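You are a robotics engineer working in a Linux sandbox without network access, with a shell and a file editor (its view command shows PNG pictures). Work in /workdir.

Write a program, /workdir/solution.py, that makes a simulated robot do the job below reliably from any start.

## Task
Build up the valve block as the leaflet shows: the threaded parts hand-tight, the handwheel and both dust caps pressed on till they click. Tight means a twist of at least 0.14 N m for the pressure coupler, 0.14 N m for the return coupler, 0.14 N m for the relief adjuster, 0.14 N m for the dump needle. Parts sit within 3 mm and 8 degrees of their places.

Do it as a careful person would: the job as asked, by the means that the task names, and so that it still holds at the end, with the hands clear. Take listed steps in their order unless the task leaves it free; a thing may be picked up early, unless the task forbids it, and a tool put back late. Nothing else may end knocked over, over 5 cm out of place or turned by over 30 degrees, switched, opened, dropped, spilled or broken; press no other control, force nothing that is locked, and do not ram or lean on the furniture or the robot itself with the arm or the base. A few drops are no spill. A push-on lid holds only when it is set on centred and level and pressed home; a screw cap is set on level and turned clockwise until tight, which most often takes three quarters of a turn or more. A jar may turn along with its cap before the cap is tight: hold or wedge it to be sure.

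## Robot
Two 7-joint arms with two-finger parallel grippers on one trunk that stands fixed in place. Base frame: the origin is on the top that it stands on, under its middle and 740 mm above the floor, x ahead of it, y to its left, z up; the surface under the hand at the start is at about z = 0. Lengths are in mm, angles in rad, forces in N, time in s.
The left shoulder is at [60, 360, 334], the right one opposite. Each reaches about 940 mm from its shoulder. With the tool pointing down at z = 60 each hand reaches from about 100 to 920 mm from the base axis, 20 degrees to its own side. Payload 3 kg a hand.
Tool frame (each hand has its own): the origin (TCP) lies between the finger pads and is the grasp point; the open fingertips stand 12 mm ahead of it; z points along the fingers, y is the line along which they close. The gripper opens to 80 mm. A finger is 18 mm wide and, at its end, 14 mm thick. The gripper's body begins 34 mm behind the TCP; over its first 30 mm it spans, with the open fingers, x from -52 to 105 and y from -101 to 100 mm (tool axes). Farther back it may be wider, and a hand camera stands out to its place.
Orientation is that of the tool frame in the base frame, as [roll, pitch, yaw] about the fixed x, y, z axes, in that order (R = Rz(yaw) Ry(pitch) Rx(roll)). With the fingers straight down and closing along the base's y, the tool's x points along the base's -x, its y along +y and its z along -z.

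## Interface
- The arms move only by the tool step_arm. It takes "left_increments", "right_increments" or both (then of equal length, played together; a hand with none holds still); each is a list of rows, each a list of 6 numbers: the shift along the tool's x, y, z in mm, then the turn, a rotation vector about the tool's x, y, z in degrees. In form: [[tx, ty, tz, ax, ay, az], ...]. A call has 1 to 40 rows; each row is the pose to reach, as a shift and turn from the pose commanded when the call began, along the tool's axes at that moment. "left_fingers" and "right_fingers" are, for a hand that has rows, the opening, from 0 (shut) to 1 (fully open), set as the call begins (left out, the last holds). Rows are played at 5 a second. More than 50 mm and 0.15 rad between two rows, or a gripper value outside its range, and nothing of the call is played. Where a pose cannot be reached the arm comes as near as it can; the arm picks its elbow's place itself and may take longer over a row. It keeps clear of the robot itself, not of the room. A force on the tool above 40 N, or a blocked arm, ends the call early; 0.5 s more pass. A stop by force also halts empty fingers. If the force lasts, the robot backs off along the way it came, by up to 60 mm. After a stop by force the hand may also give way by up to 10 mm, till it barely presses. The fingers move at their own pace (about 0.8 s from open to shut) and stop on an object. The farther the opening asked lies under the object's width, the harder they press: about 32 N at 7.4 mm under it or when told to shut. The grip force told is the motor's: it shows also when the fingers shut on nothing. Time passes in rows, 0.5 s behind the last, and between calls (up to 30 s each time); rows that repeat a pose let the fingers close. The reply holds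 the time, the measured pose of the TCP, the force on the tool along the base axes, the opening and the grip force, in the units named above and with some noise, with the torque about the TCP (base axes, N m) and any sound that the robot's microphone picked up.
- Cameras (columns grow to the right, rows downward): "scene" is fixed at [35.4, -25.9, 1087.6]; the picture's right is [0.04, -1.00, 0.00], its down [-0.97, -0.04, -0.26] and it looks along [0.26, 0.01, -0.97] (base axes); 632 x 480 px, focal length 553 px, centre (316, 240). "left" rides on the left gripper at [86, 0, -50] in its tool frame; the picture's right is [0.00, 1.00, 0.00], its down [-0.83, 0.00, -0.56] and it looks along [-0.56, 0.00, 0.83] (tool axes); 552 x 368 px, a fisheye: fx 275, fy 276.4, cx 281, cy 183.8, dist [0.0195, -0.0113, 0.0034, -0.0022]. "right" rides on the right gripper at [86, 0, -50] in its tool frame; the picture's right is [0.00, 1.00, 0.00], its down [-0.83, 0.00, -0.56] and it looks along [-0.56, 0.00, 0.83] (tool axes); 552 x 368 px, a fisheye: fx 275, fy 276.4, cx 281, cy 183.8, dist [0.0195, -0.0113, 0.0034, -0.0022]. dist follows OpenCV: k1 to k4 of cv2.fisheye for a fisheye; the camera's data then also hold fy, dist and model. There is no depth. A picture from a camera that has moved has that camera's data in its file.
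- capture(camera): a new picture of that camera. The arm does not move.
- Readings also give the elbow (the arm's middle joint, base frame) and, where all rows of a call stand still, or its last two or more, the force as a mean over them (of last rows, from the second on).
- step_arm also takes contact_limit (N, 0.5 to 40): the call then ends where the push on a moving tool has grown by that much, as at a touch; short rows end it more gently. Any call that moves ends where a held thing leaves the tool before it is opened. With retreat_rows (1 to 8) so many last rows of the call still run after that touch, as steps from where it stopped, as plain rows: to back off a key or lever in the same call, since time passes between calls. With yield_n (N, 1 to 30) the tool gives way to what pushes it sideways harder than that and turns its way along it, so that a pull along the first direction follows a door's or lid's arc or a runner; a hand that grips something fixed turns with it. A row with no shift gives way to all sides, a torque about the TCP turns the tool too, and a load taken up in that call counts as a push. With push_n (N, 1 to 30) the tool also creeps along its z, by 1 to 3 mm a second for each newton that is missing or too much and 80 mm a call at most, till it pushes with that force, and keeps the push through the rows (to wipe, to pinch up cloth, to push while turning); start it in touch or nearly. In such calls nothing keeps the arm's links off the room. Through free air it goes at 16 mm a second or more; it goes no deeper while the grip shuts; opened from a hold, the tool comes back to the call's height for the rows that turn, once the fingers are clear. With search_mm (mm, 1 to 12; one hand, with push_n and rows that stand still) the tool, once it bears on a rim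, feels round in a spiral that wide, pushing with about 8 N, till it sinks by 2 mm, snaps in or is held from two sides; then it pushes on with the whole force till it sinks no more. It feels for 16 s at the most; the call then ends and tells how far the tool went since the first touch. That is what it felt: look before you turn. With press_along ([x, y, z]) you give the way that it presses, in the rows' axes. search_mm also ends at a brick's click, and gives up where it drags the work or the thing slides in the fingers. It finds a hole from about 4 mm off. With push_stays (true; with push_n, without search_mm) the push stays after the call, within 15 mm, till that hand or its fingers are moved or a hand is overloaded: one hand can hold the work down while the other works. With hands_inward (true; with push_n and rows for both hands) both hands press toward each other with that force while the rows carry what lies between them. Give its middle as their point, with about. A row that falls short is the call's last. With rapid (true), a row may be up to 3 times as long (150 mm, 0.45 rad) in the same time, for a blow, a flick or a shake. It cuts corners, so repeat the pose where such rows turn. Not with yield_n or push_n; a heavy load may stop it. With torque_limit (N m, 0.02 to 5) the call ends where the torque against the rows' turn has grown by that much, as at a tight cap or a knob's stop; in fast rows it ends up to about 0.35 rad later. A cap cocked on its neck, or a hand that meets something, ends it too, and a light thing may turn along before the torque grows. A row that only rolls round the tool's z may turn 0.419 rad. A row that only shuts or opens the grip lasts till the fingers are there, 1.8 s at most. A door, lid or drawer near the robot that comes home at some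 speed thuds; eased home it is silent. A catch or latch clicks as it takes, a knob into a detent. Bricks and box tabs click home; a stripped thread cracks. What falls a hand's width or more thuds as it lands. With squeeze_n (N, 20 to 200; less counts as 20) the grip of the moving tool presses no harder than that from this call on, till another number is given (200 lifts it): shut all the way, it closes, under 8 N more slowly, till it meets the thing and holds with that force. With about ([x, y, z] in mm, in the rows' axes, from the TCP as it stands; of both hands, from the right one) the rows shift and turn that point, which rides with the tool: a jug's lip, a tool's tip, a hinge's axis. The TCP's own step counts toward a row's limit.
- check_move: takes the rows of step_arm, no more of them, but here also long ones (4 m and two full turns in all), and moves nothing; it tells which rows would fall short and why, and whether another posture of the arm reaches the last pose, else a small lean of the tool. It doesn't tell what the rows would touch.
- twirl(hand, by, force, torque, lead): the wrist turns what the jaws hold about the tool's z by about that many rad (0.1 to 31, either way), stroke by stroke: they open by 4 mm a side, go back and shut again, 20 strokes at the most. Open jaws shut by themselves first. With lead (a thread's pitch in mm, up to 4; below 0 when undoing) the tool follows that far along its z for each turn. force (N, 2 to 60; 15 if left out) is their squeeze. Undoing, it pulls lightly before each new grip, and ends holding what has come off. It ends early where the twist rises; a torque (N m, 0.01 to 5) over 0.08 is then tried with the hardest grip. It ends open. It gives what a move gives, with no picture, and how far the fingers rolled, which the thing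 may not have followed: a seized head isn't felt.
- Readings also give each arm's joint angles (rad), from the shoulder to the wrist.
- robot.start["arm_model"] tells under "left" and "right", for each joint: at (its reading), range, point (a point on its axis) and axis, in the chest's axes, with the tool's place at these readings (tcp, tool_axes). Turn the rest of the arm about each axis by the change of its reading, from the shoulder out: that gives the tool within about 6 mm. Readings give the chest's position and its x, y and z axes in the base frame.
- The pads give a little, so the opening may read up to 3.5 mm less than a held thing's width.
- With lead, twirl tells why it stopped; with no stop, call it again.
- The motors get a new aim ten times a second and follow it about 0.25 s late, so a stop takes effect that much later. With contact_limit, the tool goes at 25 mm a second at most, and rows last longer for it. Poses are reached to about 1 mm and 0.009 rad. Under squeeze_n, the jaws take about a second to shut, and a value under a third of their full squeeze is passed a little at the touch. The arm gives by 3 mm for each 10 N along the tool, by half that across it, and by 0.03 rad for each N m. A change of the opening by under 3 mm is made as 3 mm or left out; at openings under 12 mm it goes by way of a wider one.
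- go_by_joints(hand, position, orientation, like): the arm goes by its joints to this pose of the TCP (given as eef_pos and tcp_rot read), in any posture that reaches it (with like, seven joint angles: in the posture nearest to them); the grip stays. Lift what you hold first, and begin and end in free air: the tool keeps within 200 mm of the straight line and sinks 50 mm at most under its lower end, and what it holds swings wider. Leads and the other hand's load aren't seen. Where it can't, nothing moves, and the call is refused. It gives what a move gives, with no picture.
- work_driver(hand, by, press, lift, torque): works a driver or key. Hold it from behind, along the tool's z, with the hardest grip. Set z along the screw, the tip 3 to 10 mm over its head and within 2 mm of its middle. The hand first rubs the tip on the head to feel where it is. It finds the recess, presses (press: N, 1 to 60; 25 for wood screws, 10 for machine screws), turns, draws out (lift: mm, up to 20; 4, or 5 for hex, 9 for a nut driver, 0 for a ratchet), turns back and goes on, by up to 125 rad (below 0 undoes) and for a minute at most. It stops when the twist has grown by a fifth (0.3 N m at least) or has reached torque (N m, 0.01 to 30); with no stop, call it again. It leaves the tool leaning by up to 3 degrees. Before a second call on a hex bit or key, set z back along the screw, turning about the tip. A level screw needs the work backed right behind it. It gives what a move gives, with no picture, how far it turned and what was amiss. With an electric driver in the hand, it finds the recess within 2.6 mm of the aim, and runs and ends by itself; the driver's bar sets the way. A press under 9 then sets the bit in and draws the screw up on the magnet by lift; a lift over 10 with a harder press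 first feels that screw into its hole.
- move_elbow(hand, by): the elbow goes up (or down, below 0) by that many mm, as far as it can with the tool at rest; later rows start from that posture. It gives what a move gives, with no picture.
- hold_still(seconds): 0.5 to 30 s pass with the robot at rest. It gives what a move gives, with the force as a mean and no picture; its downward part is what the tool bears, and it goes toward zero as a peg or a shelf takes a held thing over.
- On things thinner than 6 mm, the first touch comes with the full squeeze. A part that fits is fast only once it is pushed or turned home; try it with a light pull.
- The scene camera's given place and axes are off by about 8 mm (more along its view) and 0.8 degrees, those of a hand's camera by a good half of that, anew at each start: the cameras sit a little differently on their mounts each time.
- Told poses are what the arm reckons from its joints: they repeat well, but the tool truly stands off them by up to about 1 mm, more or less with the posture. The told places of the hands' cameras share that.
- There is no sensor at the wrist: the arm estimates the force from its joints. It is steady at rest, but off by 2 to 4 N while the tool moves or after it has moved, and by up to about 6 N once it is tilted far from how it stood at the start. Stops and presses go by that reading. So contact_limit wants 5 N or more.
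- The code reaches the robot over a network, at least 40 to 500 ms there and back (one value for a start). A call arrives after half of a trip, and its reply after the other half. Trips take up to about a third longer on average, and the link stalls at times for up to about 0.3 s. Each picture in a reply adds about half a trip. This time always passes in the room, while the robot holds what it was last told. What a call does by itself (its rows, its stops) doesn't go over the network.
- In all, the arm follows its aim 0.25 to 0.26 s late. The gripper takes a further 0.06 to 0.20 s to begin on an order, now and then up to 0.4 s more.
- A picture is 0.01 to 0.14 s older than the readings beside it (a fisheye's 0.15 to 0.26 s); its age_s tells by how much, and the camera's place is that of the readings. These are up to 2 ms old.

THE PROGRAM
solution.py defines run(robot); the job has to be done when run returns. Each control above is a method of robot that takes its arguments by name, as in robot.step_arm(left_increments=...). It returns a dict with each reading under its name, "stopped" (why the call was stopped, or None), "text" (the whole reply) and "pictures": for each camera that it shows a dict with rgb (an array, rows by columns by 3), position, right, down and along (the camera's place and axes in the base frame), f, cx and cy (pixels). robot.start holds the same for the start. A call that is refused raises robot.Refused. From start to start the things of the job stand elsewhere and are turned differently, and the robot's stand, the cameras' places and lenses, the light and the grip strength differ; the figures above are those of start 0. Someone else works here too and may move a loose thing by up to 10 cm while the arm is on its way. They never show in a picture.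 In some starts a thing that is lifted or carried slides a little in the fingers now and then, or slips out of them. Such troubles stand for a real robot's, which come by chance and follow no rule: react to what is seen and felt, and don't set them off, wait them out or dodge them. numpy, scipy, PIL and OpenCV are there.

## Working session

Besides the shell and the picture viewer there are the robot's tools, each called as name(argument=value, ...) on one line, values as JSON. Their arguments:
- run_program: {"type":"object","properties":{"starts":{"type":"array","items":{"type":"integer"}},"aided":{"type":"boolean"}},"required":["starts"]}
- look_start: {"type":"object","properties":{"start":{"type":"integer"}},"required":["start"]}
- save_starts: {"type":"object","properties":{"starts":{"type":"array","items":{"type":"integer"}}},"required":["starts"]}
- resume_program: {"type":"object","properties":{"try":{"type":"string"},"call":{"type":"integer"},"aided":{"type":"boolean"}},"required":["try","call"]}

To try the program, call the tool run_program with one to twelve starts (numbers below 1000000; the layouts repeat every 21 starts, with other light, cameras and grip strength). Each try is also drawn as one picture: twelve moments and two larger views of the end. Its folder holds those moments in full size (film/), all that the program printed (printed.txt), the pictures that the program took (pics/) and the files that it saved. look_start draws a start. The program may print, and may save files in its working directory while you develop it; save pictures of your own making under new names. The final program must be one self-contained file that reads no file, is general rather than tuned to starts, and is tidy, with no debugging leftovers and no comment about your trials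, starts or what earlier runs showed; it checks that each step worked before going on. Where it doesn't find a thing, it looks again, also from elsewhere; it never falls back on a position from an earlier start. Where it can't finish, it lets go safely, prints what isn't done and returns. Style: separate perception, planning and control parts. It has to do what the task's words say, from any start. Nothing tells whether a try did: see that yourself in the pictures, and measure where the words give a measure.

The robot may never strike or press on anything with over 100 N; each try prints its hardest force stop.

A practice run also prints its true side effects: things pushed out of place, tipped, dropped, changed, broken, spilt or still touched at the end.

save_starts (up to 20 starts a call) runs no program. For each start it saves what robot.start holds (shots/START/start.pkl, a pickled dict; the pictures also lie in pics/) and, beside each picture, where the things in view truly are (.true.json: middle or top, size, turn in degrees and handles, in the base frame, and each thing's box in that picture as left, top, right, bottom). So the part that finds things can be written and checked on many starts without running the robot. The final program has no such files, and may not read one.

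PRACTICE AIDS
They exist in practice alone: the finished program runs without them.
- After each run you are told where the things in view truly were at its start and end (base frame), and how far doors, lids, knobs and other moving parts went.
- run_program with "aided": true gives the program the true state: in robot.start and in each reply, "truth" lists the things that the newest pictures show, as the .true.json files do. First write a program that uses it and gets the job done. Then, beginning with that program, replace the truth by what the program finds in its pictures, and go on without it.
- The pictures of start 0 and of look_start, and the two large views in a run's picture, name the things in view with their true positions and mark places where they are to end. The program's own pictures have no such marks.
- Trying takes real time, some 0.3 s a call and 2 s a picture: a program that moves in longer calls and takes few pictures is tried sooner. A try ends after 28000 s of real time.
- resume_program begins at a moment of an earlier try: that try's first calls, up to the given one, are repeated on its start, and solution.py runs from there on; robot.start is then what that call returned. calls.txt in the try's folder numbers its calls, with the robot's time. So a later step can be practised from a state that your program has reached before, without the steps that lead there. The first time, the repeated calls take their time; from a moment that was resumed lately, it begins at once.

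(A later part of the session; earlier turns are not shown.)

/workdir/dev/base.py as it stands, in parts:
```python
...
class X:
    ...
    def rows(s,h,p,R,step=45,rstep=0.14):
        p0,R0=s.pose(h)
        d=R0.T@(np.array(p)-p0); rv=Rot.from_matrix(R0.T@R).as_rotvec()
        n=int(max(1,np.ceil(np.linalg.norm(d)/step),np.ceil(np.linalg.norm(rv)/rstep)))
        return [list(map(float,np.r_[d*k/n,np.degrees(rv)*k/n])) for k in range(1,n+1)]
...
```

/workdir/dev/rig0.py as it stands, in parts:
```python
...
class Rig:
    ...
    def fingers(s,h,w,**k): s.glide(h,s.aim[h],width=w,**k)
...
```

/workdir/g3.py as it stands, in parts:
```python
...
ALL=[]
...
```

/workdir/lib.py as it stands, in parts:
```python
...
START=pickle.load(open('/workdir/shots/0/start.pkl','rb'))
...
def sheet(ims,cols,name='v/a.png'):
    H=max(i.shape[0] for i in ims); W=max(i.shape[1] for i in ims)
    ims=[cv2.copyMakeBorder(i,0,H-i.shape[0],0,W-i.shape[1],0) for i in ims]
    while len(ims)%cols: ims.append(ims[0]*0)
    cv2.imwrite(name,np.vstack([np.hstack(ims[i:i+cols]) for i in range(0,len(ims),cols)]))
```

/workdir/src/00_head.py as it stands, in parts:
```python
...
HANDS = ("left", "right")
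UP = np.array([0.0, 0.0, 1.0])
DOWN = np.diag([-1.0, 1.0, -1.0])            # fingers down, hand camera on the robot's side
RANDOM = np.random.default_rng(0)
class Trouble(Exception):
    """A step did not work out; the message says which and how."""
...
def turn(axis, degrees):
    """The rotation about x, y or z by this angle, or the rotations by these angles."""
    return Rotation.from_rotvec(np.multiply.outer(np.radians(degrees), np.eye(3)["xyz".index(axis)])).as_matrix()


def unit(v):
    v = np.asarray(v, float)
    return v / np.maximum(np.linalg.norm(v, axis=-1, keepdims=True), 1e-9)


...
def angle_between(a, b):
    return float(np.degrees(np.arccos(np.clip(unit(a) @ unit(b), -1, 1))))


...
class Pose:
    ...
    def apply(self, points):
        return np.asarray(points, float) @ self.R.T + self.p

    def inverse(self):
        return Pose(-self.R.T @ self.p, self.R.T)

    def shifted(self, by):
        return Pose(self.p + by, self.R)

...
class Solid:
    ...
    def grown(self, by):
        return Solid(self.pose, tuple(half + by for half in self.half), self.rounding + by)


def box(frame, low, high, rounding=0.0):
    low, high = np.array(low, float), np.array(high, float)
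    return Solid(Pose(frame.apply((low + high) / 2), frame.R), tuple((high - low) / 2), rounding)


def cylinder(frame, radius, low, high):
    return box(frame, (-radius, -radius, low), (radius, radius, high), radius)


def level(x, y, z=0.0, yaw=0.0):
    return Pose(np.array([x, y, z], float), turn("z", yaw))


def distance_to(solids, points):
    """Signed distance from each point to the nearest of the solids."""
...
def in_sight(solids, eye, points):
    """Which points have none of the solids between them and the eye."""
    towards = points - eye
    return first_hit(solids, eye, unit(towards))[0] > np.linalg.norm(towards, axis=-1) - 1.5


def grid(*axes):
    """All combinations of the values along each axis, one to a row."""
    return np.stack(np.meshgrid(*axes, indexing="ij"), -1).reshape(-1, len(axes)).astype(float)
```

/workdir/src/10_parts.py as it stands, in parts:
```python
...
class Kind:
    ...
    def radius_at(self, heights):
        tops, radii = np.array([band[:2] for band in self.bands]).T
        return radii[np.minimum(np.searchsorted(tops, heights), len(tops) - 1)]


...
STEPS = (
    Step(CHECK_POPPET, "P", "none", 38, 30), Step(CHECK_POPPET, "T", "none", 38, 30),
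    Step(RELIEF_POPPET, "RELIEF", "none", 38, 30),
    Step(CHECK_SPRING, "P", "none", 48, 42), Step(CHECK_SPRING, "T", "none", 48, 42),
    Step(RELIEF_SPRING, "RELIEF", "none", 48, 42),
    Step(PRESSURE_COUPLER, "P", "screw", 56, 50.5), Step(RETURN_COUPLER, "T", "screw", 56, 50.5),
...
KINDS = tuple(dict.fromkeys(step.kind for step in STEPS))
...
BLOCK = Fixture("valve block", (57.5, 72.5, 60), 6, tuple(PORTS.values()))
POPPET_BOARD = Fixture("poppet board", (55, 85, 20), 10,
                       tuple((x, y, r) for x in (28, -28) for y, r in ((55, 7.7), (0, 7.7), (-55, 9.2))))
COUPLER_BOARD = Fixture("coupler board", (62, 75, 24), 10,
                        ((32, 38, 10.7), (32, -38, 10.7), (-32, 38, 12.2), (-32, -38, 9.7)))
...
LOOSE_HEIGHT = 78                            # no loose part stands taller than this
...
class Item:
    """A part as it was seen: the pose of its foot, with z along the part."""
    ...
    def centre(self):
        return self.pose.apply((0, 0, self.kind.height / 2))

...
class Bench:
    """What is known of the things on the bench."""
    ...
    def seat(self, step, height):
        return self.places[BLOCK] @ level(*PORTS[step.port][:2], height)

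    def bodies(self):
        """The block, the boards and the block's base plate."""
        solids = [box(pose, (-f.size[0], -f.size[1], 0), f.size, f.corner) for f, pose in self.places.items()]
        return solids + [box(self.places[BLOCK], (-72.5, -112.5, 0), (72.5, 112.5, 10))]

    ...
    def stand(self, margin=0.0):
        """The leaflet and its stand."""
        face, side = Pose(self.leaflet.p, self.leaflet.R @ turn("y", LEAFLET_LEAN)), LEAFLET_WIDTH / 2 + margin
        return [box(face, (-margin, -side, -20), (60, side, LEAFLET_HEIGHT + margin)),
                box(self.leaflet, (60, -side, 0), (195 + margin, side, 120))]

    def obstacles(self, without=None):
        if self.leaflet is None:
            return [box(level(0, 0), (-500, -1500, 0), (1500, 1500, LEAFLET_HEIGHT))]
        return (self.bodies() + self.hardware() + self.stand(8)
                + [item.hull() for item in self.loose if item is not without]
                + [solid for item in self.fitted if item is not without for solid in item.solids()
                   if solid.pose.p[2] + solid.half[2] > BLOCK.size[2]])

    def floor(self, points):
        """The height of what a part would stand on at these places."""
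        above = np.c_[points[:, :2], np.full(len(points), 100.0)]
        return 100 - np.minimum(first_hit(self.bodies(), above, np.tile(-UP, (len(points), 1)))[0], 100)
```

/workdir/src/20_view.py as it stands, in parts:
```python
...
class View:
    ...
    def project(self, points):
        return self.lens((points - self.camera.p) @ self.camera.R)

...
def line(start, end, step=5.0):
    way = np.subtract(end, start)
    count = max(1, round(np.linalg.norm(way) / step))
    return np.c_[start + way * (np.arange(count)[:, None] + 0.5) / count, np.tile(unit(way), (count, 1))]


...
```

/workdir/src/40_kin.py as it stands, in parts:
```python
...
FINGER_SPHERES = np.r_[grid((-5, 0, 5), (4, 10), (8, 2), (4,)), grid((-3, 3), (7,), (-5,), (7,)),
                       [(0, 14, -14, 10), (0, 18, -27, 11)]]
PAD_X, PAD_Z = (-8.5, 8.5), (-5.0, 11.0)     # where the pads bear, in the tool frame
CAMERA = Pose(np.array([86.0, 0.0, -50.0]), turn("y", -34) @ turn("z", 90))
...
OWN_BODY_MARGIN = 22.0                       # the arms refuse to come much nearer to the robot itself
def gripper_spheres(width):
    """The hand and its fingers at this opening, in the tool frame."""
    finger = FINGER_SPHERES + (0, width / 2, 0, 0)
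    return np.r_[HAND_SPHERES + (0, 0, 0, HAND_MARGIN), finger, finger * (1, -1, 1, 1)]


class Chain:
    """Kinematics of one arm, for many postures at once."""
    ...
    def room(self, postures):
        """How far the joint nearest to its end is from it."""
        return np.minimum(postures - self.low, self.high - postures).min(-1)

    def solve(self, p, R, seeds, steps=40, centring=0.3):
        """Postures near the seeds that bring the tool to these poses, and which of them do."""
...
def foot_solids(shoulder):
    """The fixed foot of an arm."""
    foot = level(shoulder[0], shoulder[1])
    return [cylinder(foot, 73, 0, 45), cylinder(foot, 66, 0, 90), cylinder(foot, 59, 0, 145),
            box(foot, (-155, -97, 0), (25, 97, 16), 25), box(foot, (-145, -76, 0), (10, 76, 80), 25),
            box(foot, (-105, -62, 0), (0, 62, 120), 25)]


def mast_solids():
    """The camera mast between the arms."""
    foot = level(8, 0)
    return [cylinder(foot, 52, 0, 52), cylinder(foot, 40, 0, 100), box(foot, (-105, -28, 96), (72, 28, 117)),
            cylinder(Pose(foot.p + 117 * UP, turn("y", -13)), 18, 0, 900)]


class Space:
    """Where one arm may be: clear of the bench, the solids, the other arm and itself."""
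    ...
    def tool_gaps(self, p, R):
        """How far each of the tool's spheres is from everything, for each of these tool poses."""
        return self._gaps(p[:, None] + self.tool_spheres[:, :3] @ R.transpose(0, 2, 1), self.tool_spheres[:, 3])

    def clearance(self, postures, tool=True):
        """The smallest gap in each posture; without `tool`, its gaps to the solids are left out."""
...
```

```bash
cd /workdir; cat > src/45_plan.py <<'E'


# ======================================================================================
# Planning: viewpoints, grasps and the ways to them
# ======================================================================================

PARKED = np.array([-1.0, -0.3, 0.0, 1.9, 0.0, 1.5, 0.0])
YAWS = np.arange(-180, 180, 15)
WRIST_SPHERE = (0, 0, -200, 66)


def other(hand):
    return HANDS[1 - HANDS.index(hand)]


def lowest(pose, spheres):
    return (pose.apply(spheres[:, :3])[:, 2] - spheres[:, 3]).min()


def part_spheres(item):
    """Spheres that fill a part."""
    inset = min(item.kind.radius, item.kind.height / 2) * 0.8
    heights = np.linspace(inset, item.kind.height - inset, 2 + item.kind.height // 14)
    return np.c_[item.pose.apply(np.outer(heights, UP)), item.kind.radius_at(heights)]


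def way_out(goal, direction, rise):
    """Tool poses from the goal outward, till the tool has risen so far and is over all loose parts."""
    rise = max(rise, LOOSE_HEIGHT + 2 - lowest(goal, np.r_[gripper_spheres(40), [WRIST_SPHERE]]))
    return [goal.shifted(direction * share * rise / direction[2]) for share in (0, 0.12, 0.3, 0.5, 0.75, 1)]


@dataclass
class Reach:
    """A way to a piece of work: by the joints to a posture in free air, then straight to the goal."""
    hand: str
    posture: np.ndarray
    path: list                               # tool poses, from the goal out to free air
    cost: float

    @property
    def goal(self):
        return self.path[0]

    @property
    def hover(self):
        return self.path[-1]


@dataclass
class Grasp:
    """Tool poses that hold a part in the same way, and differ by a turn about its axis."""
    tools: list
    width: float
    opening: float
    cost: float


def bearing(kind, in_hand):
    """The radius of the band that the pads would meet, and over what length they would bear on it."""
    heights = np.arange(0.5, kind.height)
    x, _, z = in_hand.apply(np.outer(heights, UP)).T
    radii = kind.radius_at(heights)
    beyond = np.max([PAD_X[0] - x, x - PAD_X[1], PAD_Z[0] - z, z - PAD_Z[1]], 0)
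    if beyond.min() > 0:
        return 0.0, 0
    radius = radii[beyond < 2.5].max()
    return radius, int(((beyond <= 0) & (radii > radius - 0.9)).sum())


def grasps(item, floor):
    """The ways to take a part that stands or lies on a floor of this height, the best first."""
    kind, lying = item.kind, 35 < item.tilt < 145
    axis = item.pose.z if lying else UP
    styles = []
    if lying:
        for yaw, pitch, height in grid((0, 180), (-25, -15, 0, 15, 30, 45), np.arange(6, kind.height + 5, 4)):
            R = turn("z", np.degrees(np.arctan2(axis[1], axis[0])) + yaw) @ turn("y", pitch) @ DOWN
            styles.append((item.pose.apply(height * UP), R, 0, abs(pitch) / 60 + abs(height - kind.grip) / 30))
    else:
        heights = (kind.grip, kind.grip + 4, kind.grip - 5)
        for pitch, height, aside in grid((0, 15, -15, 25, -25, 35, 45, 55), heights, (0, 3.5, -3.5)):
            point = item.centre + (height - kind.height / 2) * UP
            cost = abs(pitch) / 15 + abs(height - kind.grip) / 5 + abs(aside) / 3
            styles.append((point, turn("y", pitch) @ DOWN, aside, cost))
    found = []
    for point, R, aside, cost in styles:
        tool = Pose(point - aside * R[:, 0], R)
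        tool = tool.shifted(max(0, floor + 1.8 - lowest(tool, FINGER_SPHERES)) * UP)
        radius, length = bearing(kind, tool.inverse() @ item.pose)
        if length >= 5:
            middle = Pose(item.centre, np.eye(3))
            tools = [middle @ level(0, 0, 0, yaw) @ middle.inverse() @ tool for yaw in ([0] if lying else YAWS)]
            found += [Grasp(tools, 2 * radius, 2.3 * radius + gap, cost + max(0, 12 - length) / 3 + extra)
                      for gap, extra in ((16, 0), (7, 2.5))]
    return sorted(found, key=lambda grasp: grasp.cost)


class Planner:
    """Works out where the arms are to go; it moves nothing."""

    def __init__(self, rig, bench):
        self.rig, self.bench = rig, bench

    def space(self, hand, opening, without=None, other_posture=PARKED):
        centres, radii, _ = self.rig.chains[other(hand)].spheres([other_posture], gripper_spheres(80))
        solids = self.rig.mast + [solid.grown(OWN_BODY_MARGIN) for solid in self.rig.feet]
        return Space(self.rig.chains[hand], gripper_spheres(opening), solids + self.bench.obstacles(without),
                     (centres[0], radii))

    def airspace(self, hand, opening=80, held=None, other_posture=PARKED):
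        """The space for long moves, which keeps over loose parts whether they are known or not."""
        space = self.space(hand, opening, None, other_posture)
        space.solids.append(box(level(0, 0), (-500, -1500, -10), (1500, 1500, LOOSE_HEIGHT - 16)))
        if held:
            space.tool_spheres = np.r_[space.tool_spheres, part_spheres(held)]
        return space

    def effort(self, hand, postures):
        """What it costs to go to these postures and to work in them."""
        chain, moved = self.rig.chains[hand], np.abs(self.rig.posture(other(hand)) - PARKED).max() > 0.3
        return (0.2 * np.linalg.norm(postures - self.rig.posture(hand), axis=1) + 0.3 * moved
                + 5 * np.clip(0.35 - chain.room(postures), 0, 1) + 3 * np.clip(np.abs(postures[:, 4]) - 1.5, 0, 0.6))

    def reach(self, hand, space, paths, costs=0.0, seeds=6):
        """The best of these paths, which have equally many tool poses, that the arm can follow."""
        if not paths:
            return None
        chain = space.chain
        p, R = np.array([[pose.p for pose in path] for path in paths]), np.array([[pose.R for pose in path] for path in paths])
        gaps = space.tool_gaps(p.reshape(-1, 3), R.reshape(-1, 3, 3)).reshape(len(paths), p.shape[1], -1).min(1)
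        cost = costs + 0.15 * (np.clip(1 - gaps / 9, 0, 1) ** 2).sum(1)
        clear = np.flatnonzero(gaps.min(1) > 0)
        clear = clear[np.argsort(cost[clear])][:30]
        if not len(clear):
            return None
        seeds = max(seeds, 24 // len(clear))
        which = np.repeat(clear, seeds)
        postures, cost = chain.seeds(p[which, 0]), cost[which]
        postures[::seeds] = self.rig.posture(hand)
        strain = np.zeros(len(which))
        for index in range(p.shape[1]):
            before = postures
            postures, good = chain.solve(p[which, index], R[which, index], before, *((8, 0.0) if index else ()))
            good &= (chain.room(postures) > 0.06) & ((np.abs(postures - before).max(1) < 0.5) | (index == 0))
            which, postures, cost, strain = which[good], postures[good], cost[good], strain[good]
            gap = space.clearance(postures, tool=False) if len(which) else strain
            strain = np.maximum(strain, 0.06 * np.clip(20 - gap, 0, 20) + self.effort(hand, postures))
            which, postures, cost, strain = which[gap > 0], postures[gap > 0], cost[gap > 0], strain[gap > 0]
            if not len(which):
                return None
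        best = np.argmin(cost + strain)
        return Reach(hand, postures[best], paths[which[best]], (cost + strain)[best])

    def viewpoints(self, points, distance, times, most, hands=HANDS):
        """Poses from which each point is seen so many times, from differing sides and about so far."""
        options = [option for hand in hands for option in self._camera_places(hand, points, distance, 90 + 8 * most)]
        if not options:
            return []
        cameras = [option.goal @ CAMERA for option in options]
        eyes = np.array([camera.p for camera in cameras])[:, None]
        local = np.array([camera.inverse().apply(points) for camera in cameras])
        across, downward = (np.degrees(np.arctan2(local[..., axis], local[..., 2])) for axis in (0, 1))
        quality = np.clip(3.2 - 2 * np.linalg.norm(local, axis=-1) / distance, 0, 1)
        quality *= (np.abs(across) < 46) & (np.abs(downward - 5) < 26)
        quality *= in_sight(self.rig.outline() + (self.bench.obstacles() if self.bench.leaflet else []), eyes, points)
        directions, costs = unit(points - eyes), np.array([option.cost for option in options])
        wanting, chosen = np.full(len(points), float(times)), []
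        while len(chosen) < most:
            gains = np.minimum(quality, wanting).sum(1)
            best = np.argmax(gains / (3 + costs))
            if gains[best] < 0.05 * len(points) / most:
                break
            chosen.append(options[best])
            wanting = np.maximum(wanting - quality[best], 0)
            novelty = np.minimum(np.linalg.norm(directions - directions[best], axis=-1) / 0.7, 1)
            quality = quality * np.where(quality[best] > 0, novelty, 1)
            costs = costs + [0.5 * (option.hand != options[best].hand) * (len(chosen) == 1) for option in options]
        return self._tour(chosen)

    def _camera_places(self, hand, points, distance, count):
        targets = points[RANDOM.integers(len(points), size=count)]
        azimuth, elevation = RANDOM.uniform(-180, 180, count), RANDOM.uniform(40, 88, count)
        R = turn("z", azimuth + RANDOM.normal(0, 12, count)) @ turn("y", np.clip(elevation - 62, -12, 25)) @ DOWN
        p = targets - distance * (turn("z", azimuth) @ turn("y", elevation))[:, :, 0] - R @ CAMERA.p
        p[:, 2] = np.maximum(p[:, 2], LOOSE_HEIGHT + 20)
        space, which = self.airspace(hand), np.tile(np.arange(count), 2)
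        seeds = space.chain.seeds(p[which])
        seeds[:, 4] = np.clip(seeds[:, 4], -0.5, 0.5)
        postures, good = space.chain.solve(p[which], R[which], seeds)
        good &= (space.chain.room(postures) > 0.12) & (space.clearance(postures) > 14) & (np.abs(postures[:, 4]) < 1.8)
        costs = self.effort(hand, postures) + np.abs(p[which, 1] - space.chain.shoulder[1]) / 400
        return [Reach(hand, postures[i], [Pose(p[which[i]], R[which[i]])], costs[i]) for i in np.flatnonzero(good)]

    def _tour(self, reaches):
        """The reaches hand by hand, each time the nearest next."""
        tour = []
        for hand in sorted(HANDS, key=lambda hand: -np.abs(self.rig.posture(hand) - PARKED).max()):
            left, posture = [reach for reach in reaches if reach.hand == hand], self.rig.posture(hand)
            while left:
                tour.append(left.pop(int(np.argmin([np.linalg.norm(reach.posture - posture) for reach in left]))))
                posture = tour[-1].posture
        return tour

    def picking(self, hand, item, grasp):
        """The best way for this hand to one of the grasp's tool poses, and out again with the part."""
        space, paths, costs = self.space(hand, grasp.opening, item), [], []
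        spheres = part_spheres(item)
        rise = LOOSE_HEIGHT + 2 - lowest(level(0, 0), spheres)
        for tool in grasp.tools:
            ways = [UP] if tool.z[2] < -0.99 else [-tool.z, UP]
            paths += [way_out(tool, way, rise) for way in ways]
            costs += [0.3 * index for index in range(len(ways))]
        shifts = np.array([[pose.p - path[0].p for pose in path[2:]] for path in paths])
        free = (distance_to(space.solids, shifts[:, :, None] + spheres[:, :3]) > spheres[:, 3] - 1).all((1, 2))
        return self.reach(hand, space, [path for path, ok in zip(paths, free) if ok], np.array(costs)[free])

    def placing(self, hand, held, width, targets):
        """The best way to bring a held part's foot to one of these (pose, rise, cost), at any yaw."""
        paths, costs = [], []
        for pose, rise, cost in targets:
            first = way_out(pose @ held.pose.inverse(), UP, rise)
            middle = Pose(pose.apply((0, 0, held.kind.height / 2)), np.eye(3))
            for yaw in YAWS:
                spin = middle @ level(0, 0, 0, yaw) @ middle.inverse()
                paths.append([spin @ tool for tool in first])
                costs.append(cost)
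        return self.reach(hand, self.space(hand, width + RELEASE_GAP), paths, np.array(costs))

    def seat_targets(self, step):
        """Where a part may be let go at its port. One that drops in may be let go higher at need."""
        rise = max(self.bench.mouth(step) + 18 - step.entry, step.kind.height - step.kind.grip + 30)
        lifts = (0, 4, 8, 13) if step.fastening == "none" else (0,)
        return [(self.bench.seat(step, step.entry + lift), rise - lift, lift / 5) for lift in lifts]

    def transfer(self, item, targets_for):
        """The best pick of a part from which the same hand can set it at one of its targets."""
        best, best_cost = None, np.inf
        hands = sorted(HANDS, key=lambda hand: abs(self.rig.chains[hand].shoulder[1] - item.centre[1]))
        for grasp in grasps(item, self.bench.floor(item.centre[None])[0]):
            if grasp.cost + 3 > best_cost:
                break
            for hand in hands:
                pick = self.picking(hand, item, grasp)
                if pick and grasp.cost + pick.cost < best_cost:
                    held = Item(item.kind, pick.goal.inverse() @ item.pose)
                    place = self.placing(hand, held, grasp.width, targets_for(held))
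                    if place and grasp.cost + pick.cost + place.cost < best_cost:
                        best, best_cost = (pick, grasp), grasp.cost + pick.cost + place.cost
        return best

    def turning(self, step, item):
        """A way to a threaded part in its port with room for a stroke, which ends at the path's start."""
        opening = 2 * step.kind.radius_at(step.kind.grip - 8) * 1.16 + 10
        options = []
        for stroke in STROKES:
            tool, rise = self.bench.seat(step, step.home + step.kind.grip), step.kind.height - step.kind.grip + 40
            paths = [[tool @ Pose(0 * UP, turn("z", yaw - back) @ DOWN) for back in np.arange(stroke, 0, -10)]
                     + way_out(tool @ Pose(0 * UP, turn("z", yaw) @ DOWN), UP, rise) for yaw in range(-180, 180, 10)]
            options = [self.reach(hand, self.space(hand, opening, item), paths) for hand in HANDS]
            if any(options):
                return min(filter(None, options), key=lambda reach: reach.cost), stroke, opening
        raise Trouble(f"no room to turn the {step}")


RELEASE_GAP = 14.0
STROKES = (120, 60)
E
python - <<'E'
s=open('/workdir/src/10_parts.py').read()
s=s.replace('''    def bodies(self):''','''    def mouth(self, step):
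        """The height of the topmost thing at a step's port."""
        port = self.seat(step, 0).p[:2]
        return max([BLOCK.size[2]] + [item.pose.p[2] + item.kind.height for item in self.fitted
                                      if np.linalg.norm(item.pose.p[:2] - port) < 10])

    def bodies(self):''')
open('/workdir/src/10_parts.py','w').write(s)
E
cat > src/50_rig.py <<'E'


# ======================================================================================
# Control: the robot's moves and readings
# ======================================================================================

class Slipped(Trouble):
    """The part that was held has left the fingers."""


class Rig:
    """The robot's controls, in terms of poses in the base frame."""

    def __init__(self, robot):
        self.robot, self.reply = robot, robot.start
        self.chains = {hand: Chain(hand, robot.start) for hand in HANDS}
        self.mast = mast_solids()
        self.feet = [solid for hand in HANDS for solid in foot_solids(self.chains[hand].shoulder)]

    def outline(self):
        """The parts of the robot that never move out of a camera's way."""
        return self.mast + self.feet + [cylinder(level(*chain.shoulder[:2]), 65, 140, 400) for chain in self.chains.values()]

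    def pose(self, hand):
        return Pose(np.array(self.reply[f"{hand}_eef_pos"], float),
                    Rotation.from_euler("xyz", self.reply[f"{hand}_tcp_rot"]).as_matrix())

    def posture(self, hand):
        return np.array(self.reply[f"{hand}_joint angles"], float)

    def width(self, hand):
        return self.reply[f"{hand}_width"]

    def order(self, control, **arguments):
        """Give one order. Returns why it was stopped, or an empty text."""
        try:
            self.reply = getattr(self.robot, control)(**arguments)
        except self.robot.Refused as refusal:
            raise Trouble(f"the robot refused: {refusal}") from None
        stop = self.reply["stopped"] or ""
        if "left the tool" in stop:
            raise Slipped("the part slipped out of the fingers")
        return stop

    def travel(self, hand, space, posture):
        """Go to a posture by the joints, round whatever is in the way."""
        trouble = Trouble("found no clear way for the arm")
        for margin, stride in ((15, 1.6), (15, 0.6), (25, 0.6), (6, 0.6)):
            try:
                route = space.route(self.posture(hand), posture, margin)
                for waypoint in route or ():
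                    self._stride(hand, waypoint, stride)
                if route:
                    return
            except Slipped:
                raise
            except Trouble as error:
                trouble = error
        raise trouble

    def _stride(self, hand, goal, stride):
        start = self.posture(hand)
        for posture in np.linspace(start, goal, int(np.abs(goal - start).max() / stride) + 2)[1:]:
            tool = self.chains[hand].tool(posture)
            stop = self.order("go_by_joints", hand=hand, position=tool.p.tolist(), like=posture.tolist(),
                              orientation=Rotation.from_matrix(tool.R).as_euler("xyz").tolist())
            if stop:
                raise Trouble(stop)

    def glide(self, hand, goal, pace=15.0, opening=None, **options):
        """Move the tool straight to a pose, by `pace` mm a row. Returns why it stopped short, if it did."""
        move = self.pose(hand).inverse() @ goal
        whole = np.r_[move.p, Rotation.from_matrix(move.R).as_rotvec(degrees=True)]
        count = 1 + int(max(np.linalg.norm(whole[:3]) / pace, np.linalg.norm(whole[3:5]) / 6, abs(whole[5]) / 8))
        return self._rows(hand, np.outer(np.linspace(0, 1, min(count, 40) + 1)[1:], whole), opening, **options)

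    def stay(self, hand, rows, opening=None, **options):
        """Keep the tool's aim for some rows, while the fingers move or it presses."""
        return self._rows(hand, np.zeros((rows, 6)), opening, **options)

    def _rows(self, hand, rows, opening, **options):
        if opening is not None:
            options[f"{hand}_fingers"] = float(np.clip(opening / 80, 0, 1))
        return self.order("step_arm", **{f"{hand}_increments": rows.tolist()}, **options)

    def picture(self, hand):
        self.order("hold_still", seconds=0.5)
        return self.robot.capture(camera=hand)["pictures"][hand]
E
cat > dev/d1.py <<'E'


import pickle,time
np.set_printoptions(precision=2,suppress=True,linewidth=200)
BYNAME={k.name:k for k in KINDS}
def true_bench(T):
    lf=[x for x in T if x['name']=='leaflet'][0]
    b=[x for x in T if 'board' in x['name']][0]; bc=np.array(b['centre'][:2])+[0,235 if 'coup' in b['name'] else -235]
    B=Bench({BLOCK:level(*bc),POPPET_BOARD:level(bc[0],bc[1]+235),COUPLER_BOARD:level(bc[0],bc[1]-235)},level(*lf['centre'][:2],0,lf['yaw']+90)@level(-96,0))
    for x in T:
        if x['name'] in BYNAME and not any(np.linalg.norm(y.centre[:2]-x['centre'][:2])<5 for y in B.loose): B.loose.append(true_item(x))
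    return B
def true_item(x,flip=0):
    k=BYNAME[x['name']]; R=turn('z',x['yaw']+90+flip)@turn('y',x['tilt']) if x['tilt'] else np.eye(3)
    return Item(k,Pose(np.array(x['centre'])-R[:,2]*k.height/2,R))
def layout_of(robot):
    L=pickle.load(open('/workdir/layouts.pkl','rb')); t0=[t for t in robot.start['truth'] if t['name']=='leaflet' or 1][0]
    return [T for T in L.values() if any(x['name']==t0['name'] and np.abs(np.subtract(x['centre'],t0['centre'])).max()<2 for x in T)][0]
E
cat > dev/d2.py <<'E'
def run(robot):
    shots=[]
    try: job(robot,shots)
    finally: pickle.dump(shots,open('shots.pkl','wb'))
def job(robot,shots):
    rig=Rig(robot); bench=Bench(); plan=Planner(rig,bench); true=true_bench(layout_of(robot))
    o=rig.order
    def order(c,**k):
        try: s=o(c,**k)
        except Trouble as e: print('  !!',c,e,rig.posture(k.get('hand','left')),np.array(k.get('like',[]))); raise
        if s or 'out of reach' in rig.reply['text']: print('  stop',c,s,rig.reply['text'][:150])
        if c=='go_by_joints' and np.abs(rig.posture(k['hand'])-k['like']).max()>0.3: print('  differs',rig.posture(k['hand']),np.array(k['like']))
        return s
    rig.order=order
    def snap(h,tag):
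        rig.order('hold_still',seconds=0.5); r=robot.capture(camera=h); pic=dict(r['pictures'][h])
        pic.update(tag=tag,hand=h,truth=r.get('truth'),now={k:v for k,v in rig.reply.items() if k not in('truth','pictures','text')}); shots.append(pic); return pic
    def park(h):
        if np.abs(rig.posture(h)-PARKED).max()>0.3: rig.travel(h,plan.airspace(h,80,None,rig.posture(other(h))),PARKED)
    def go(r): park(other(r.hand)); rig.travel(r.hand,plan.airspace(r.hand),r.posture)
    def watch(tag,points,*a,**k):
        t=time.process_time(); V=plan.viewpoints(points,*a,**k); t=time.process_time()-t; out=[]
        for r in V:
            try: go(r); out.append(snap(r.hand,tag))
            except Trouble as e: print('  lost view',e)
        if len(points)>12 or len(out)<2: print(rig.reply['clock'],tag,len(V),''.join(r.hand[0] for r in V),round(t,1),round(time.process_time()))
        return out
    for h in HANDS:
        T=rig.pose(h)
        if T.p[2]<350: rig.glide(h,T.shifted((350-T.p[2])*UP),25)
    park('left'); park('right')
    watch('overview',grid(range(150,701,50),range(-500,501,50),(40,)),520,2,4)
    bench.places=true.places; bench.leaflet=true.leaflet
    holes=np.vstack([pose.apply([(x,y,f.size[2]+1) for x,y,_ in f.holes]) for f,pose in bench.places.items()])
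    for h in HANDS: watch('calib',holes,180,3,7,[h])
    cells=grid(range(0,621,40),range(-720,721,40),(0,)); cells[:,2]=bench.floor(cells)+12
    cells=cells[distance_to(rig.outline()+bench.stand(),cells)>10]
    watch('survey',cells,270,2,20)
    bench.loose=true.loose
    for n,item in enumerate(sorted(bench.loose,key=lambda i:-i.centre[1])):
        tag=f'{n} {item.kind.name}'
        P=item.centre+grid((-30,0,30),(-30,0,30),(0,)); P[:,2]=bench.floor(P)+15; P=np.r_[P,[item.centre+UP*(item.kind.height/2+1 if item.tilt<20 else item.kind.radius+1)]*3]
        pics=watch('close '+tag,P,160,2,2)
        now=[t for p in pics for t in p['truth'] if t['name']==item.kind.name]
        if not any(np.linalg.norm(item.centre-t['centre'])<3 for t in now): print('moved?',tag,item.centre,[t['centre'] for t in now]); continue
        t=time.process_time(); best=None
        for g in grasps(item,bench.floor(item.centre[None])[0]):
            o2=[r for r in (plan.picking(h,item,g) for h in HANDS) if r]
            if o2: best=min(o2,key=lambda r:r.cost); break
        if not best: print('no pick',tag,item.centre); continue
        try:
            go(best); way=best.hover.p-best.goal.p; top=item.centre[2]+(item.kind.height/2 if item.tilt<20 else item.kind.radius)
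            s=min(1,(top+10-lowest(best.goal,FINGER_SPHERES))/way[2]); T=best.goal.shifted(s*way)
            rig.glide(best.hand,T,opening=g.opening); pic=snap(best.hand,'low '+tag); e=rig.pose(best.hand).p-T.p
            moved=not any(np.linalg.norm(item.centre-t['centre'])<3 for t in pic['truth'] if t['name']==item.kind.name)
            print(rig.reply['clock'],tag,item.centre,best.hand,'pitch',round(angle_between(best.goal.z,-UP)),'cost',round(g.cost,1),round(best.cost,1),'err',e,'MOVED' if moved else '')
            rig.glide(best.hand,best.hover,opening=80)
        except Trouble as e: print('trouble',tag,e)
    print('cpu',time.process_time())
E
cat > t7.py <<'E'
from lib import *
exec(open('src/50_rig.py').read()); exec(open('dev/d1.py').read())
class Fake:
    start=START
def setup(l):
    rig=Rig(Fake); rig.reply=dict(START)
    for h in HANDS: rig.reply[h+'_joint angles']=PARKED
    bench=true_bench(L[l]); return rig,bench,Planner(rig,bench)
if __name__=='__main__':
  for l in map(int,sys.argv[1:]):
    rig,bench,plan=setup(l); print('layout',l)
    for step in STEPS:
        item=[i for i in bench.loose if i.kind is step.kind][0]
        for flip in ((0,1) if item.tilt else (0,)):
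            if flip: item.pose=Pose(item.centre,np.eye(3))@level(0,0,0,180)@Pose(-item.centre,np.eye(3))@item.pose
            t=time.time(); r=plan.transfer(item,lambda held:plan.seat_targets(step)); t=time.time()-t
            if r is None: print('  NONE',step,item.centre,item.tilt,round(t,1))
            else:
                pick,g=r; held=Item(item.kind,pick.goal.inverse()@item.pose); pl=plan.placing(pick.hand,held,g.width,plan.seat_targets(step))
                if t>2 or g.cost>0.5 or pick.cost>4: print('  ',step,item.centre,round(item.tilt),pick.hand,'pitch',round(angle_between(pick.goal.z,-UP)),pl and round(angle_between(pl.goal.z,-UP)),'cost',round(g.cost,1),round(pick.cost,1),pl and round(pl.cost,1),'tcp',held.pose.inverse().p,bearing(item.kind,held.pose),round(t,1))
        bench.loose.remove(item); new=Item(step.kind,bench.seat(step,step.home)); bench.fitted.append(new)
        if step.fastening=='screw':
            t=time.time()
            try: r,s,o=plan.turning(step,new); print('     turn',step,r.hand,s,round(r.cost,1),round(time.time()-t,1)) if l==0 else 0
            except Trouble as e: print('    ',e)
E
OMP_NUM_THREADS=1 python t7.py 0 1
```

```text
layout 0
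   pressure coupler at P [ 331. -434.   33.] 0 right pitch 0 0 cost 0.8 2.5 0.5 tcp [ 0.  0. 50.] (np.float64(15.0), 16) 0.5
     turn pressure coupler at P left 120 0.5 0.6
   return coupler at T [ 362. -494.   28.] 0 right pitch 0 0 cost 1.0 1.5 1.0 tcp [ 0.  0. 39.] (np.float64(12.0), 9) 0.3
     turn return coupler at T left 120 0.5 0.6
   relief adjuster at RELIEF [ 212. -446.   19.] 0 left pitch 25 25 cost 1.7 1.2 0.4 tcp [ 0.  0. 34.] (np.float64(16.0), 16) 1.0
     turn relief adjuster at RELIEF left 120 0.9 0.3
   dump needle at DUMP [ 480. -335.   28.] 0 right pitch 0 0 cost 1.0 1.0 2.0 tcp [ 0.  0. 30.] (np.float64(12.0), 13) 0.2
     turn dump needle at DUMP left 60 1.5 0.2
   dump handwheel at DUMP [269. 311.   9.] 0 right pitch 15 15 cost 1.0 1.5 1.0 tcp [-0.  0. 15.] (np.int64(20), 13) 0.9
   pressure dust cap at P [ 146. -213.    9.] 0 left pitch 15 15 cost 1.0 1.5 0.4 tcp [ 0.  0. 15.] (np.float64(15.2), 14) 0.6
layout 1
   relief poppet at RELIEF [107. -31.  21.] 0 left pitch 25 25 cost 1.7 1.3 1.5 tcp [-0. -0. 36.] (np.float64(4.5), 18) 0.6
  NONE check spring at P [264.  50.  26.] 0.0 3.0
  NONE relief spring at RELIEF [195.  88.   8.] 89.99999999999999 1.5
  NONE relief spring at RELIEF [195.  88.   8.] 89.99999999999999 1.3
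   return coupler at T [400. -24.  28.] 0 left pitch 0 0 cost 1.0 0.5 0.4 tcp [ 0.  0. 39.] (np.float64(12.0), 9) 0.4
   dump needle at DUMP [ 510. -371.   28.] 0 right pitch 0 0 cost 1.0 0.4 1.6 tcp [ 0.  0. 30.] (np.float64(12.0), 13) 0.2
   return dust cap at T [ 176. -231.   12.] 0 left pitch 15 15 cost 1.0 1.0 0.4 tcp [ 0.  0. 17.] (np.float64(13.3), 16) 0.7
```

```bash
cd /workdir; cat > t8.py <<'E'
from t7 import *
rig,bench,plan=setup(1); step=STEPS[5]
item=[i for i in bench.loose if i.kind is step.kind][0]
for g in grasps(item,0)[:60]:
    T=g.tools[0]; held=Item(item.kind,T.inverse()@item.pose)
    if g.opening<30: continue
    print(T.p,T.z,T.R[:,0],round(g.cost,1),held.pose.inverse().p,[(r:=plan.picking(h,item,g)) and round(r.cost,1) for h in HANDS],plan.space('left',g.opening,item).tool_gaps(T.p[None],T.R[None]).min().round(1),[(r:=plan.placing(h,held,g.width,plan.seat_targets(step))) and round(r.cost,1) for h in HANDS])
E
OMP_NUM_THREADS=1 python t8.py
cat > t9.py <<'E'
from g3 import *
V=[v for v in ALL if v.tag=='clamp']
ims=[]
for v in V[:12:3]:
    s=1 if v.camera.p[1]>v.T[0].p[1] else -1
    c=v.project(v.T[0].apply([0,88*s,25])); im=cv2.resize(v.raw[...,::-1],None,fx=4,fy=4,interpolation=cv2.INTER_CUBIC); im=(255*(im/255)**0.6).astype('u1')
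    for P in (line((-13,92.5*s,30),(13,92.5*s,30),2),line((-13,72.5*s,30),(-13,92.5*s,30),2),line((13,72.5*s,30),(13,92.5*s,30),2),line((13,92.5*s,10),(13,92.5*s,30),2),line((-13,92.5*s,10),(-13,92.5*s,30),2)):
        for u in (v.project(v.T[0].apply(P[:,:3]))+.5)*4-.5: cv2.circle(im,(int(u[0]),int(u[1])),1,(0,0,255),-1)
    x,y=(c*4).astype(int); ims.append(im[max(0,y-220):y+220,max(0,x-300):x+300])
sheet(ims,2)
E
python t9.py
```

```text
[204.51  84.91  13.8 ] [ 0.  0. -1.] [-0.95  0.31  0.  ] 0.0 [-5.8  0.  26. ] [None, None] -9.9 [None, None]
[204.51  84.91  13.8 ] [ 0.  0. -1.] [ 0.95 -0.31  0.  ] 0.0 [-5.8 -0.  26. ] [None, None] -9.9 [None, None]
[200.71  86.15  13.8 ] [ 0.  0. -1.] [-0.95  0.31  0.  ] 0.1 [-5.8  0.  22. ] [None, None] -13.9 [None, None]
[200.71  86.15  13.8 ] [ 0.  0. -1.] [ 0.95 -0.31  0.  ] 0.1 [-5.8 -0.  22. ] [None, None] -13.9 [None, None]
[204.51  84.91  14.82] [ 0.25 -0.08 -0.97] [-0.92  0.3  -0.26] 0.2 [-6.82 -0.   26.  ] [None, None] -22.6 [None, None]
[204.51  84.91  14.82] [-0.25  0.08 -0.97] [-0.92  0.3   0.26] 0.2 [-6.82 -0.   26.  ] [np.float64(2.3), np.float64(1.7)] 1.4 [None, None]
[204.51  84.91  14.82] [-0.25  0.08 -0.97] [ 0.92 -0.3  -0.26] 0.2 [-6.82 -0.   26.  ] [None, None] -20.0 [np.float64(2.1), np.float64(1.2)]
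[204.51  84.91  14.82] [ 0.25 -0.08 -0.97] [ 0.92 -0.3   0.26] 0.2 [-6.82 -0.   26.  ] [None, None] -22.6 [None, None]
[196.9   87.38  13.8 ] [ 0.  0. -1.] [-0.95  0.31  0.  ] 0.3 [-5.8  0.  18. ] [None, None] -17.8 [None, None]
[196.9   87.38  13.8 ] [ 0.  0. -1.] [ 0.95 -0.31  0.  ] 0.3 [-5.8 -0.  18. ] [None, None] -17.8 [None, None]
[200.71  86.15  14.82] [ 0.25 -0.08 -0.97] [-0.92  0.3  -0.26] 0.4 [-6.82 -0.   22.  ] [None, None] -22.9 [None, None]
[200.71  86.15  14.82] [-0.25  0.08 -0.97] [-0.92  0.3   0.26] 0.4 [-6.82 -0.   22.  ] [None, None] -1.1 [None, None]
[208.31  83.67  14.82] [-0.25  0.08 -0.97] [-0.92  0.3   0.26] 0.4 [-6.82 -0.   30.  ] [None, None] -0.2 [None, None]
[200.71  86.15  14.82] [-0.25  0.08 -0.97] [ 0.92 -0.3  -0.26] 0.4 [-6.82 -0.   22.  ] [None, None] -18.7 [np.float64(3.1), np.float64(2.0)]
[208.31  83.67  14.82] [-0.25  0.08 -0.97] [ 0.92 -0.3  -0.26] 0.4 [-6.82 -0.   30.  ] [None, None] -21.2 [np.float64(1.5), np.float64(0.6)]
[200.71  86.15  14.82] [ 0.25 -0.08 -0.97] [ 0.92 -0.3   0.26] 0.4 [-6.82 -0.   22.  ] [None, None] -22.9 [None, None]
[193.1   88.62  13.8 ] [ 0.  0. -1.] [-0.95  0.31  0.  ] 0.4 [-5.8  0.  14. ] [None, None] -21.7 [None, None]
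[193.1   88.62  13.8 ] [ 0.  0. -1.] [ 0.95 -0.31  0.  ] 0.4 [-5.8 -0.  14. ] [None, None] -21.7 [None, None]
[204.51  84.91  15.16] [ 0.4  -0.13 -0.91] [-0.86  0.28 -0.42] 0.4 [-7.16 -0.   26.  ] [None, None] -25.5 [None, None]
[204.51  84.91  15.16] [-0.4   0.13 -0.91] [ 0.86 -0.28 -0.42] 0.4 [-7.16 -0.   26.  ] [None, None] -21.4 [np.float64(1.1), np.float64(1.0)]
[208.31  83.67  13.8 ] [ 0.  0. -1.] [ 0.95 -0.31  0.  ] 0.5 [-5.8 -0.  30. ] [None, None] -6.2 [None, None]
[204.51  84.91  15.23] [-0.48  0.15 -0.87] [-0.82  0.27  0.5 ] 0.5 [-7.23  0.   26.  ] [None, None] -12.2 [np.float64(2.2), np.float64(3.5)]
[204.51  84.91  15.23] [ 0.48 -0.15 -0.87] [ 0.82 -0.27  0.5 ] 0.5 [-7.23 -0.   26.  ] [None, None] -27.5 [None, None]
[196.9   87.38  14.82] [ 0.25 -0.08 -0.97] [-0.92  0.3  -0.26] 0.5 [-6.82 -0.   18.  ] [None, None] -22.9 [None, None]
[196.9   87.38  14.82] [-0.25  0.08 -0.97] [-0.92  0.3   0.26] 0.5 [-6.82 -0.   18.  ] [None, None] -5.0 [None, None]
[196.9   87.38  14.82] [-0.25  0.08 -0.97] [ 0.92 -0.3  -0.26] 0.5 [-6.82 -0.   18.  ] [None, None] -17.5 [np.float64(4.1), np.float64(2.8)]
[196.9   87.38  14.82] [ 0.25 -0.08 -0.97] [ 0.92 -0.3   0.26] 0.5 [-6.82 -0.   18.  ] [None, None] -22.9 [None, None]
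[189.29  89.85  13.8 ] [ 0.  0. -1.] [-0.95  0.31  0.  ] 0.5 [-5.8  0.  10. ] [None, None] -22.2 [None, None]
[189.29  89.85  13.8 ] [ 0.  0. -1.] [ 0.95 -0.31  0.  ] 0.5 [-5.8 -0.  10. ] [None, None] -22.2 [None, None]
[200.71  86.15  15.16] [ 0.4  -0.13 -0.91] [-0.86  0.28 -0.42] 0.6 [-7.16 -0.   22.  ] [None, None] -25.5 [None, None]
[200.71  86.15  15.16] [-0.4   0.13 -0.91] [ 0.86 -0.28 -0.42] 0.6 [-7.16 -0.   22.  ] [None, None] -23.4 [np.float64(1.9), np.float64(1.8)]
[208.31  83.67  15.16] [-0.4   0.13 -0.91] [ 0.86 -0.28 -0.42] 0.6 [-7.16 -0.   30.  ] [None, None] -22.6 [np.float64(0.6), np.float64(0.5)]
[200.71  86.15  15.23] [-0.48  0.15 -0.87] [-0.82  0.27  0.5 ] 0.6 [-7.23  0.   22.  ] [None, None] -10.4 [np.float64(3.0), np.float64(4.2)]
[200.71  86.15  15.23] [ 0.48 -0.15 -0.87] [ 0.82 -0.27  0.5 ] 0.6 [-7.23 -0.   22.  ] [None, None] -27.5 [None, None]
[193.1   88.62  14.82] [ 0.25 -0.08 -0.97] [-0.92  0.3  -0.26] 0.6 [-6.82 -0.   14.  ] [None, None] -22.9 [None, None]
[193.1   88.62  14.82] [-0.25  0.08 -0.97] [-0.92  0.3   0.26] 0.6 [-6.82 -0.   14.  ] [None, None] -9.0 [None, None]
[193.1   88.62  14.82] [-0.25  0.08 -0.97] [ 0.92 -0.3  -0.26] 0.6 [-6.82 -0.   14.  ] [None, None] -16.3 [np.float64(6.4), np.float64(3.5)]
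[193.1   88.62  14.82] [ 0.25 -0.08 -0.97] [ 0.92 -0.3   0.26] 0.6 [-6.82 -0.   14.  ] [None, None] -22.9 [None, None]
[185.49  91.09  13.8 ] [ 0.  0. -1.] [-0.95  0.31  0.  ] 0.7 [-5.8  0.   6. ] [None, None] -22.2 [None, None]
[185.49  91.09  13.8 ] [ 0.  0. -1.] [ 0.95 -0.31  0.  ] 0.7 [-5.8 -0.   6. ] [None, None] -22.2 [None, None]
[196.9   87.38  15.16] [ 0.4  -0.13 -0.91] [-0.86  0.28 -0.42] 0.7 [-7.16 -0.   18.  ] [None, None] -25.5 [None, None]
[196.9   87.38  15.16] [-0.4   0.13 -0.91] [ 0.86 -0.28 -0.42] 0.7 [-7.16 -0.   18.  ] [None, None] -27.2 [np.float64(2.7), np.float64(2.6)]
[204.51  84.91  14.99] [-0.67  0.22 -0.71] [-0.67  0.22  0.71] 0.8 [-6.99 -0.   26.  ] [None, None] -23.9 [np.float64(1.4), np.float64(1.5)]
[196.9   87.38  15.23] [-0.48  0.15 -0.87] [-0.82  0.27  0.5 ] 0.8 [-7.23  0.   18.  ] [None, None] -8.0 [np.float64(4.1), np.float64(5.2)]
[196.9   87.38  15.23] [ 0.48 -0.15 -0.87] [ 0.82 -0.27  0.5 ] 0.8 [-7.23 -0.   18.  ] [None, None] -27.2 [None, None]
[189.29  89.85  14.82] [ 0.25 -0.08 -0.97] [-0.92  0.3  -0.26] 0.8 [-6.82 -0.   10.  ] [None, None] -22.9 [None, None]
[189.29  89.85  14.82] [-0.25  0.08 -0.97] [-0.92  0.3   0.26] 0.8 [-6.82 -0.   10.  ] [None, None] -13.0 [None, None]
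[189.29  89.85  14.82] [-0.25  0.08 -0.97] [ 0.92 -0.3  -0.26] 0.8 [-6.82 -0.   10.  ] [None, None] -15.0 [np.float64(7.4), np.float64(4.9)]
[189.29  89.85  14.82] [ 0.25 -0.08 -0.97] [ 0.92 -0.3   0.26] 0.8 [-6.82 -0.   10.  ] [None, None] -22.9 [None, None]
[208.31  83.67  13.8 ] [ 0.  0. -1.] [-0.95  0.31  0.  ] 0.8 [-5.8  0.  30. ] [None, None] -6.0 [None, None]
[193.1   88.62  15.16] [ 0.4  -0.13 -0.91] [-0.86  0.28 -0.42] 0.8 [-7.16 -0.   14.  ] [None, None] -25.5 [None, None]
[193.1   88.62  15.16] [-0.4   0.13 -0.91] [ 0.86 -0.28 -0.42] 0.8 [-7.16 -0.   14.  ] [None, None] -27.9 [np.float64(3.5), np.float64(3.4)]
[200.71  86.15  14.99] [-0.67  0.22 -0.71] [-0.67  0.22  0.71] 0.9 [-6.99 -0.   22.  ] [None, None] -23.9 [np.float64(2.3), np.float64(2.2)]
[200.71  86.15  14.99] [ 0.67 -0.22 -0.71] [ 0.67 -0.22  0.71] 0.9 [-6.99 -0.   22.  ] [None, None] -23.6 [None, None]
[193.1   88.62  15.23] [-0.48  0.15 -0.87] [-0.82  0.27  0.5 ] 0.9 [-7.23  0.   14.  ] [None, None] -5.1 [np.float64(4.8), np.float64(5.7)]
[193.1   88.62  15.23] [ 0.48 -0.15 -0.87] [ 0.82 -0.27  0.5 ] 0.9 [-7.23 -0.   14.  ] [None, None] -23.5 [None, None]
[185.49  91.09  14.82] [ 0.25 -0.08 -0.97] [-0.92  0.3  -0.26] 0.9 [-6.82 -0.    6.  ] [None, None] -22.9 [None, None]
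[185.49  91.09  14.82] [-0.25  0.08 -0.97] [-0.92  0.3   0.26] 0.9 [-6.82 -0.    6.  ] [None, None] -16.9 [None, None]
[185.49  91.09  14.82] [-0.25  0.08 -0.97] [ 0.92 -0.3  -0.26] 0.9 [-6.82 -0.    6.  ] [None, None] -16.9 [None, None]
[185.49  91.09  14.82] [ 0.25 -0.08 -0.97] [ 0.92 -0.3   0.26] 0.9 [-6.82 -0.    6.  ] [None, None] -22.9 [None, None]Traceback (most recent call last):
  File "/workdir/t9.py", line 10, in <module>
    sheet(ims,2)
    ~~~~~^^^^^^^
  File "/workdir/lib.py", line 20, in sheet
    H=max(i.shape[0] for i in ims); W=max(i.shape[1] for i in ims)
ValueError: max() iterable argument is empty
```

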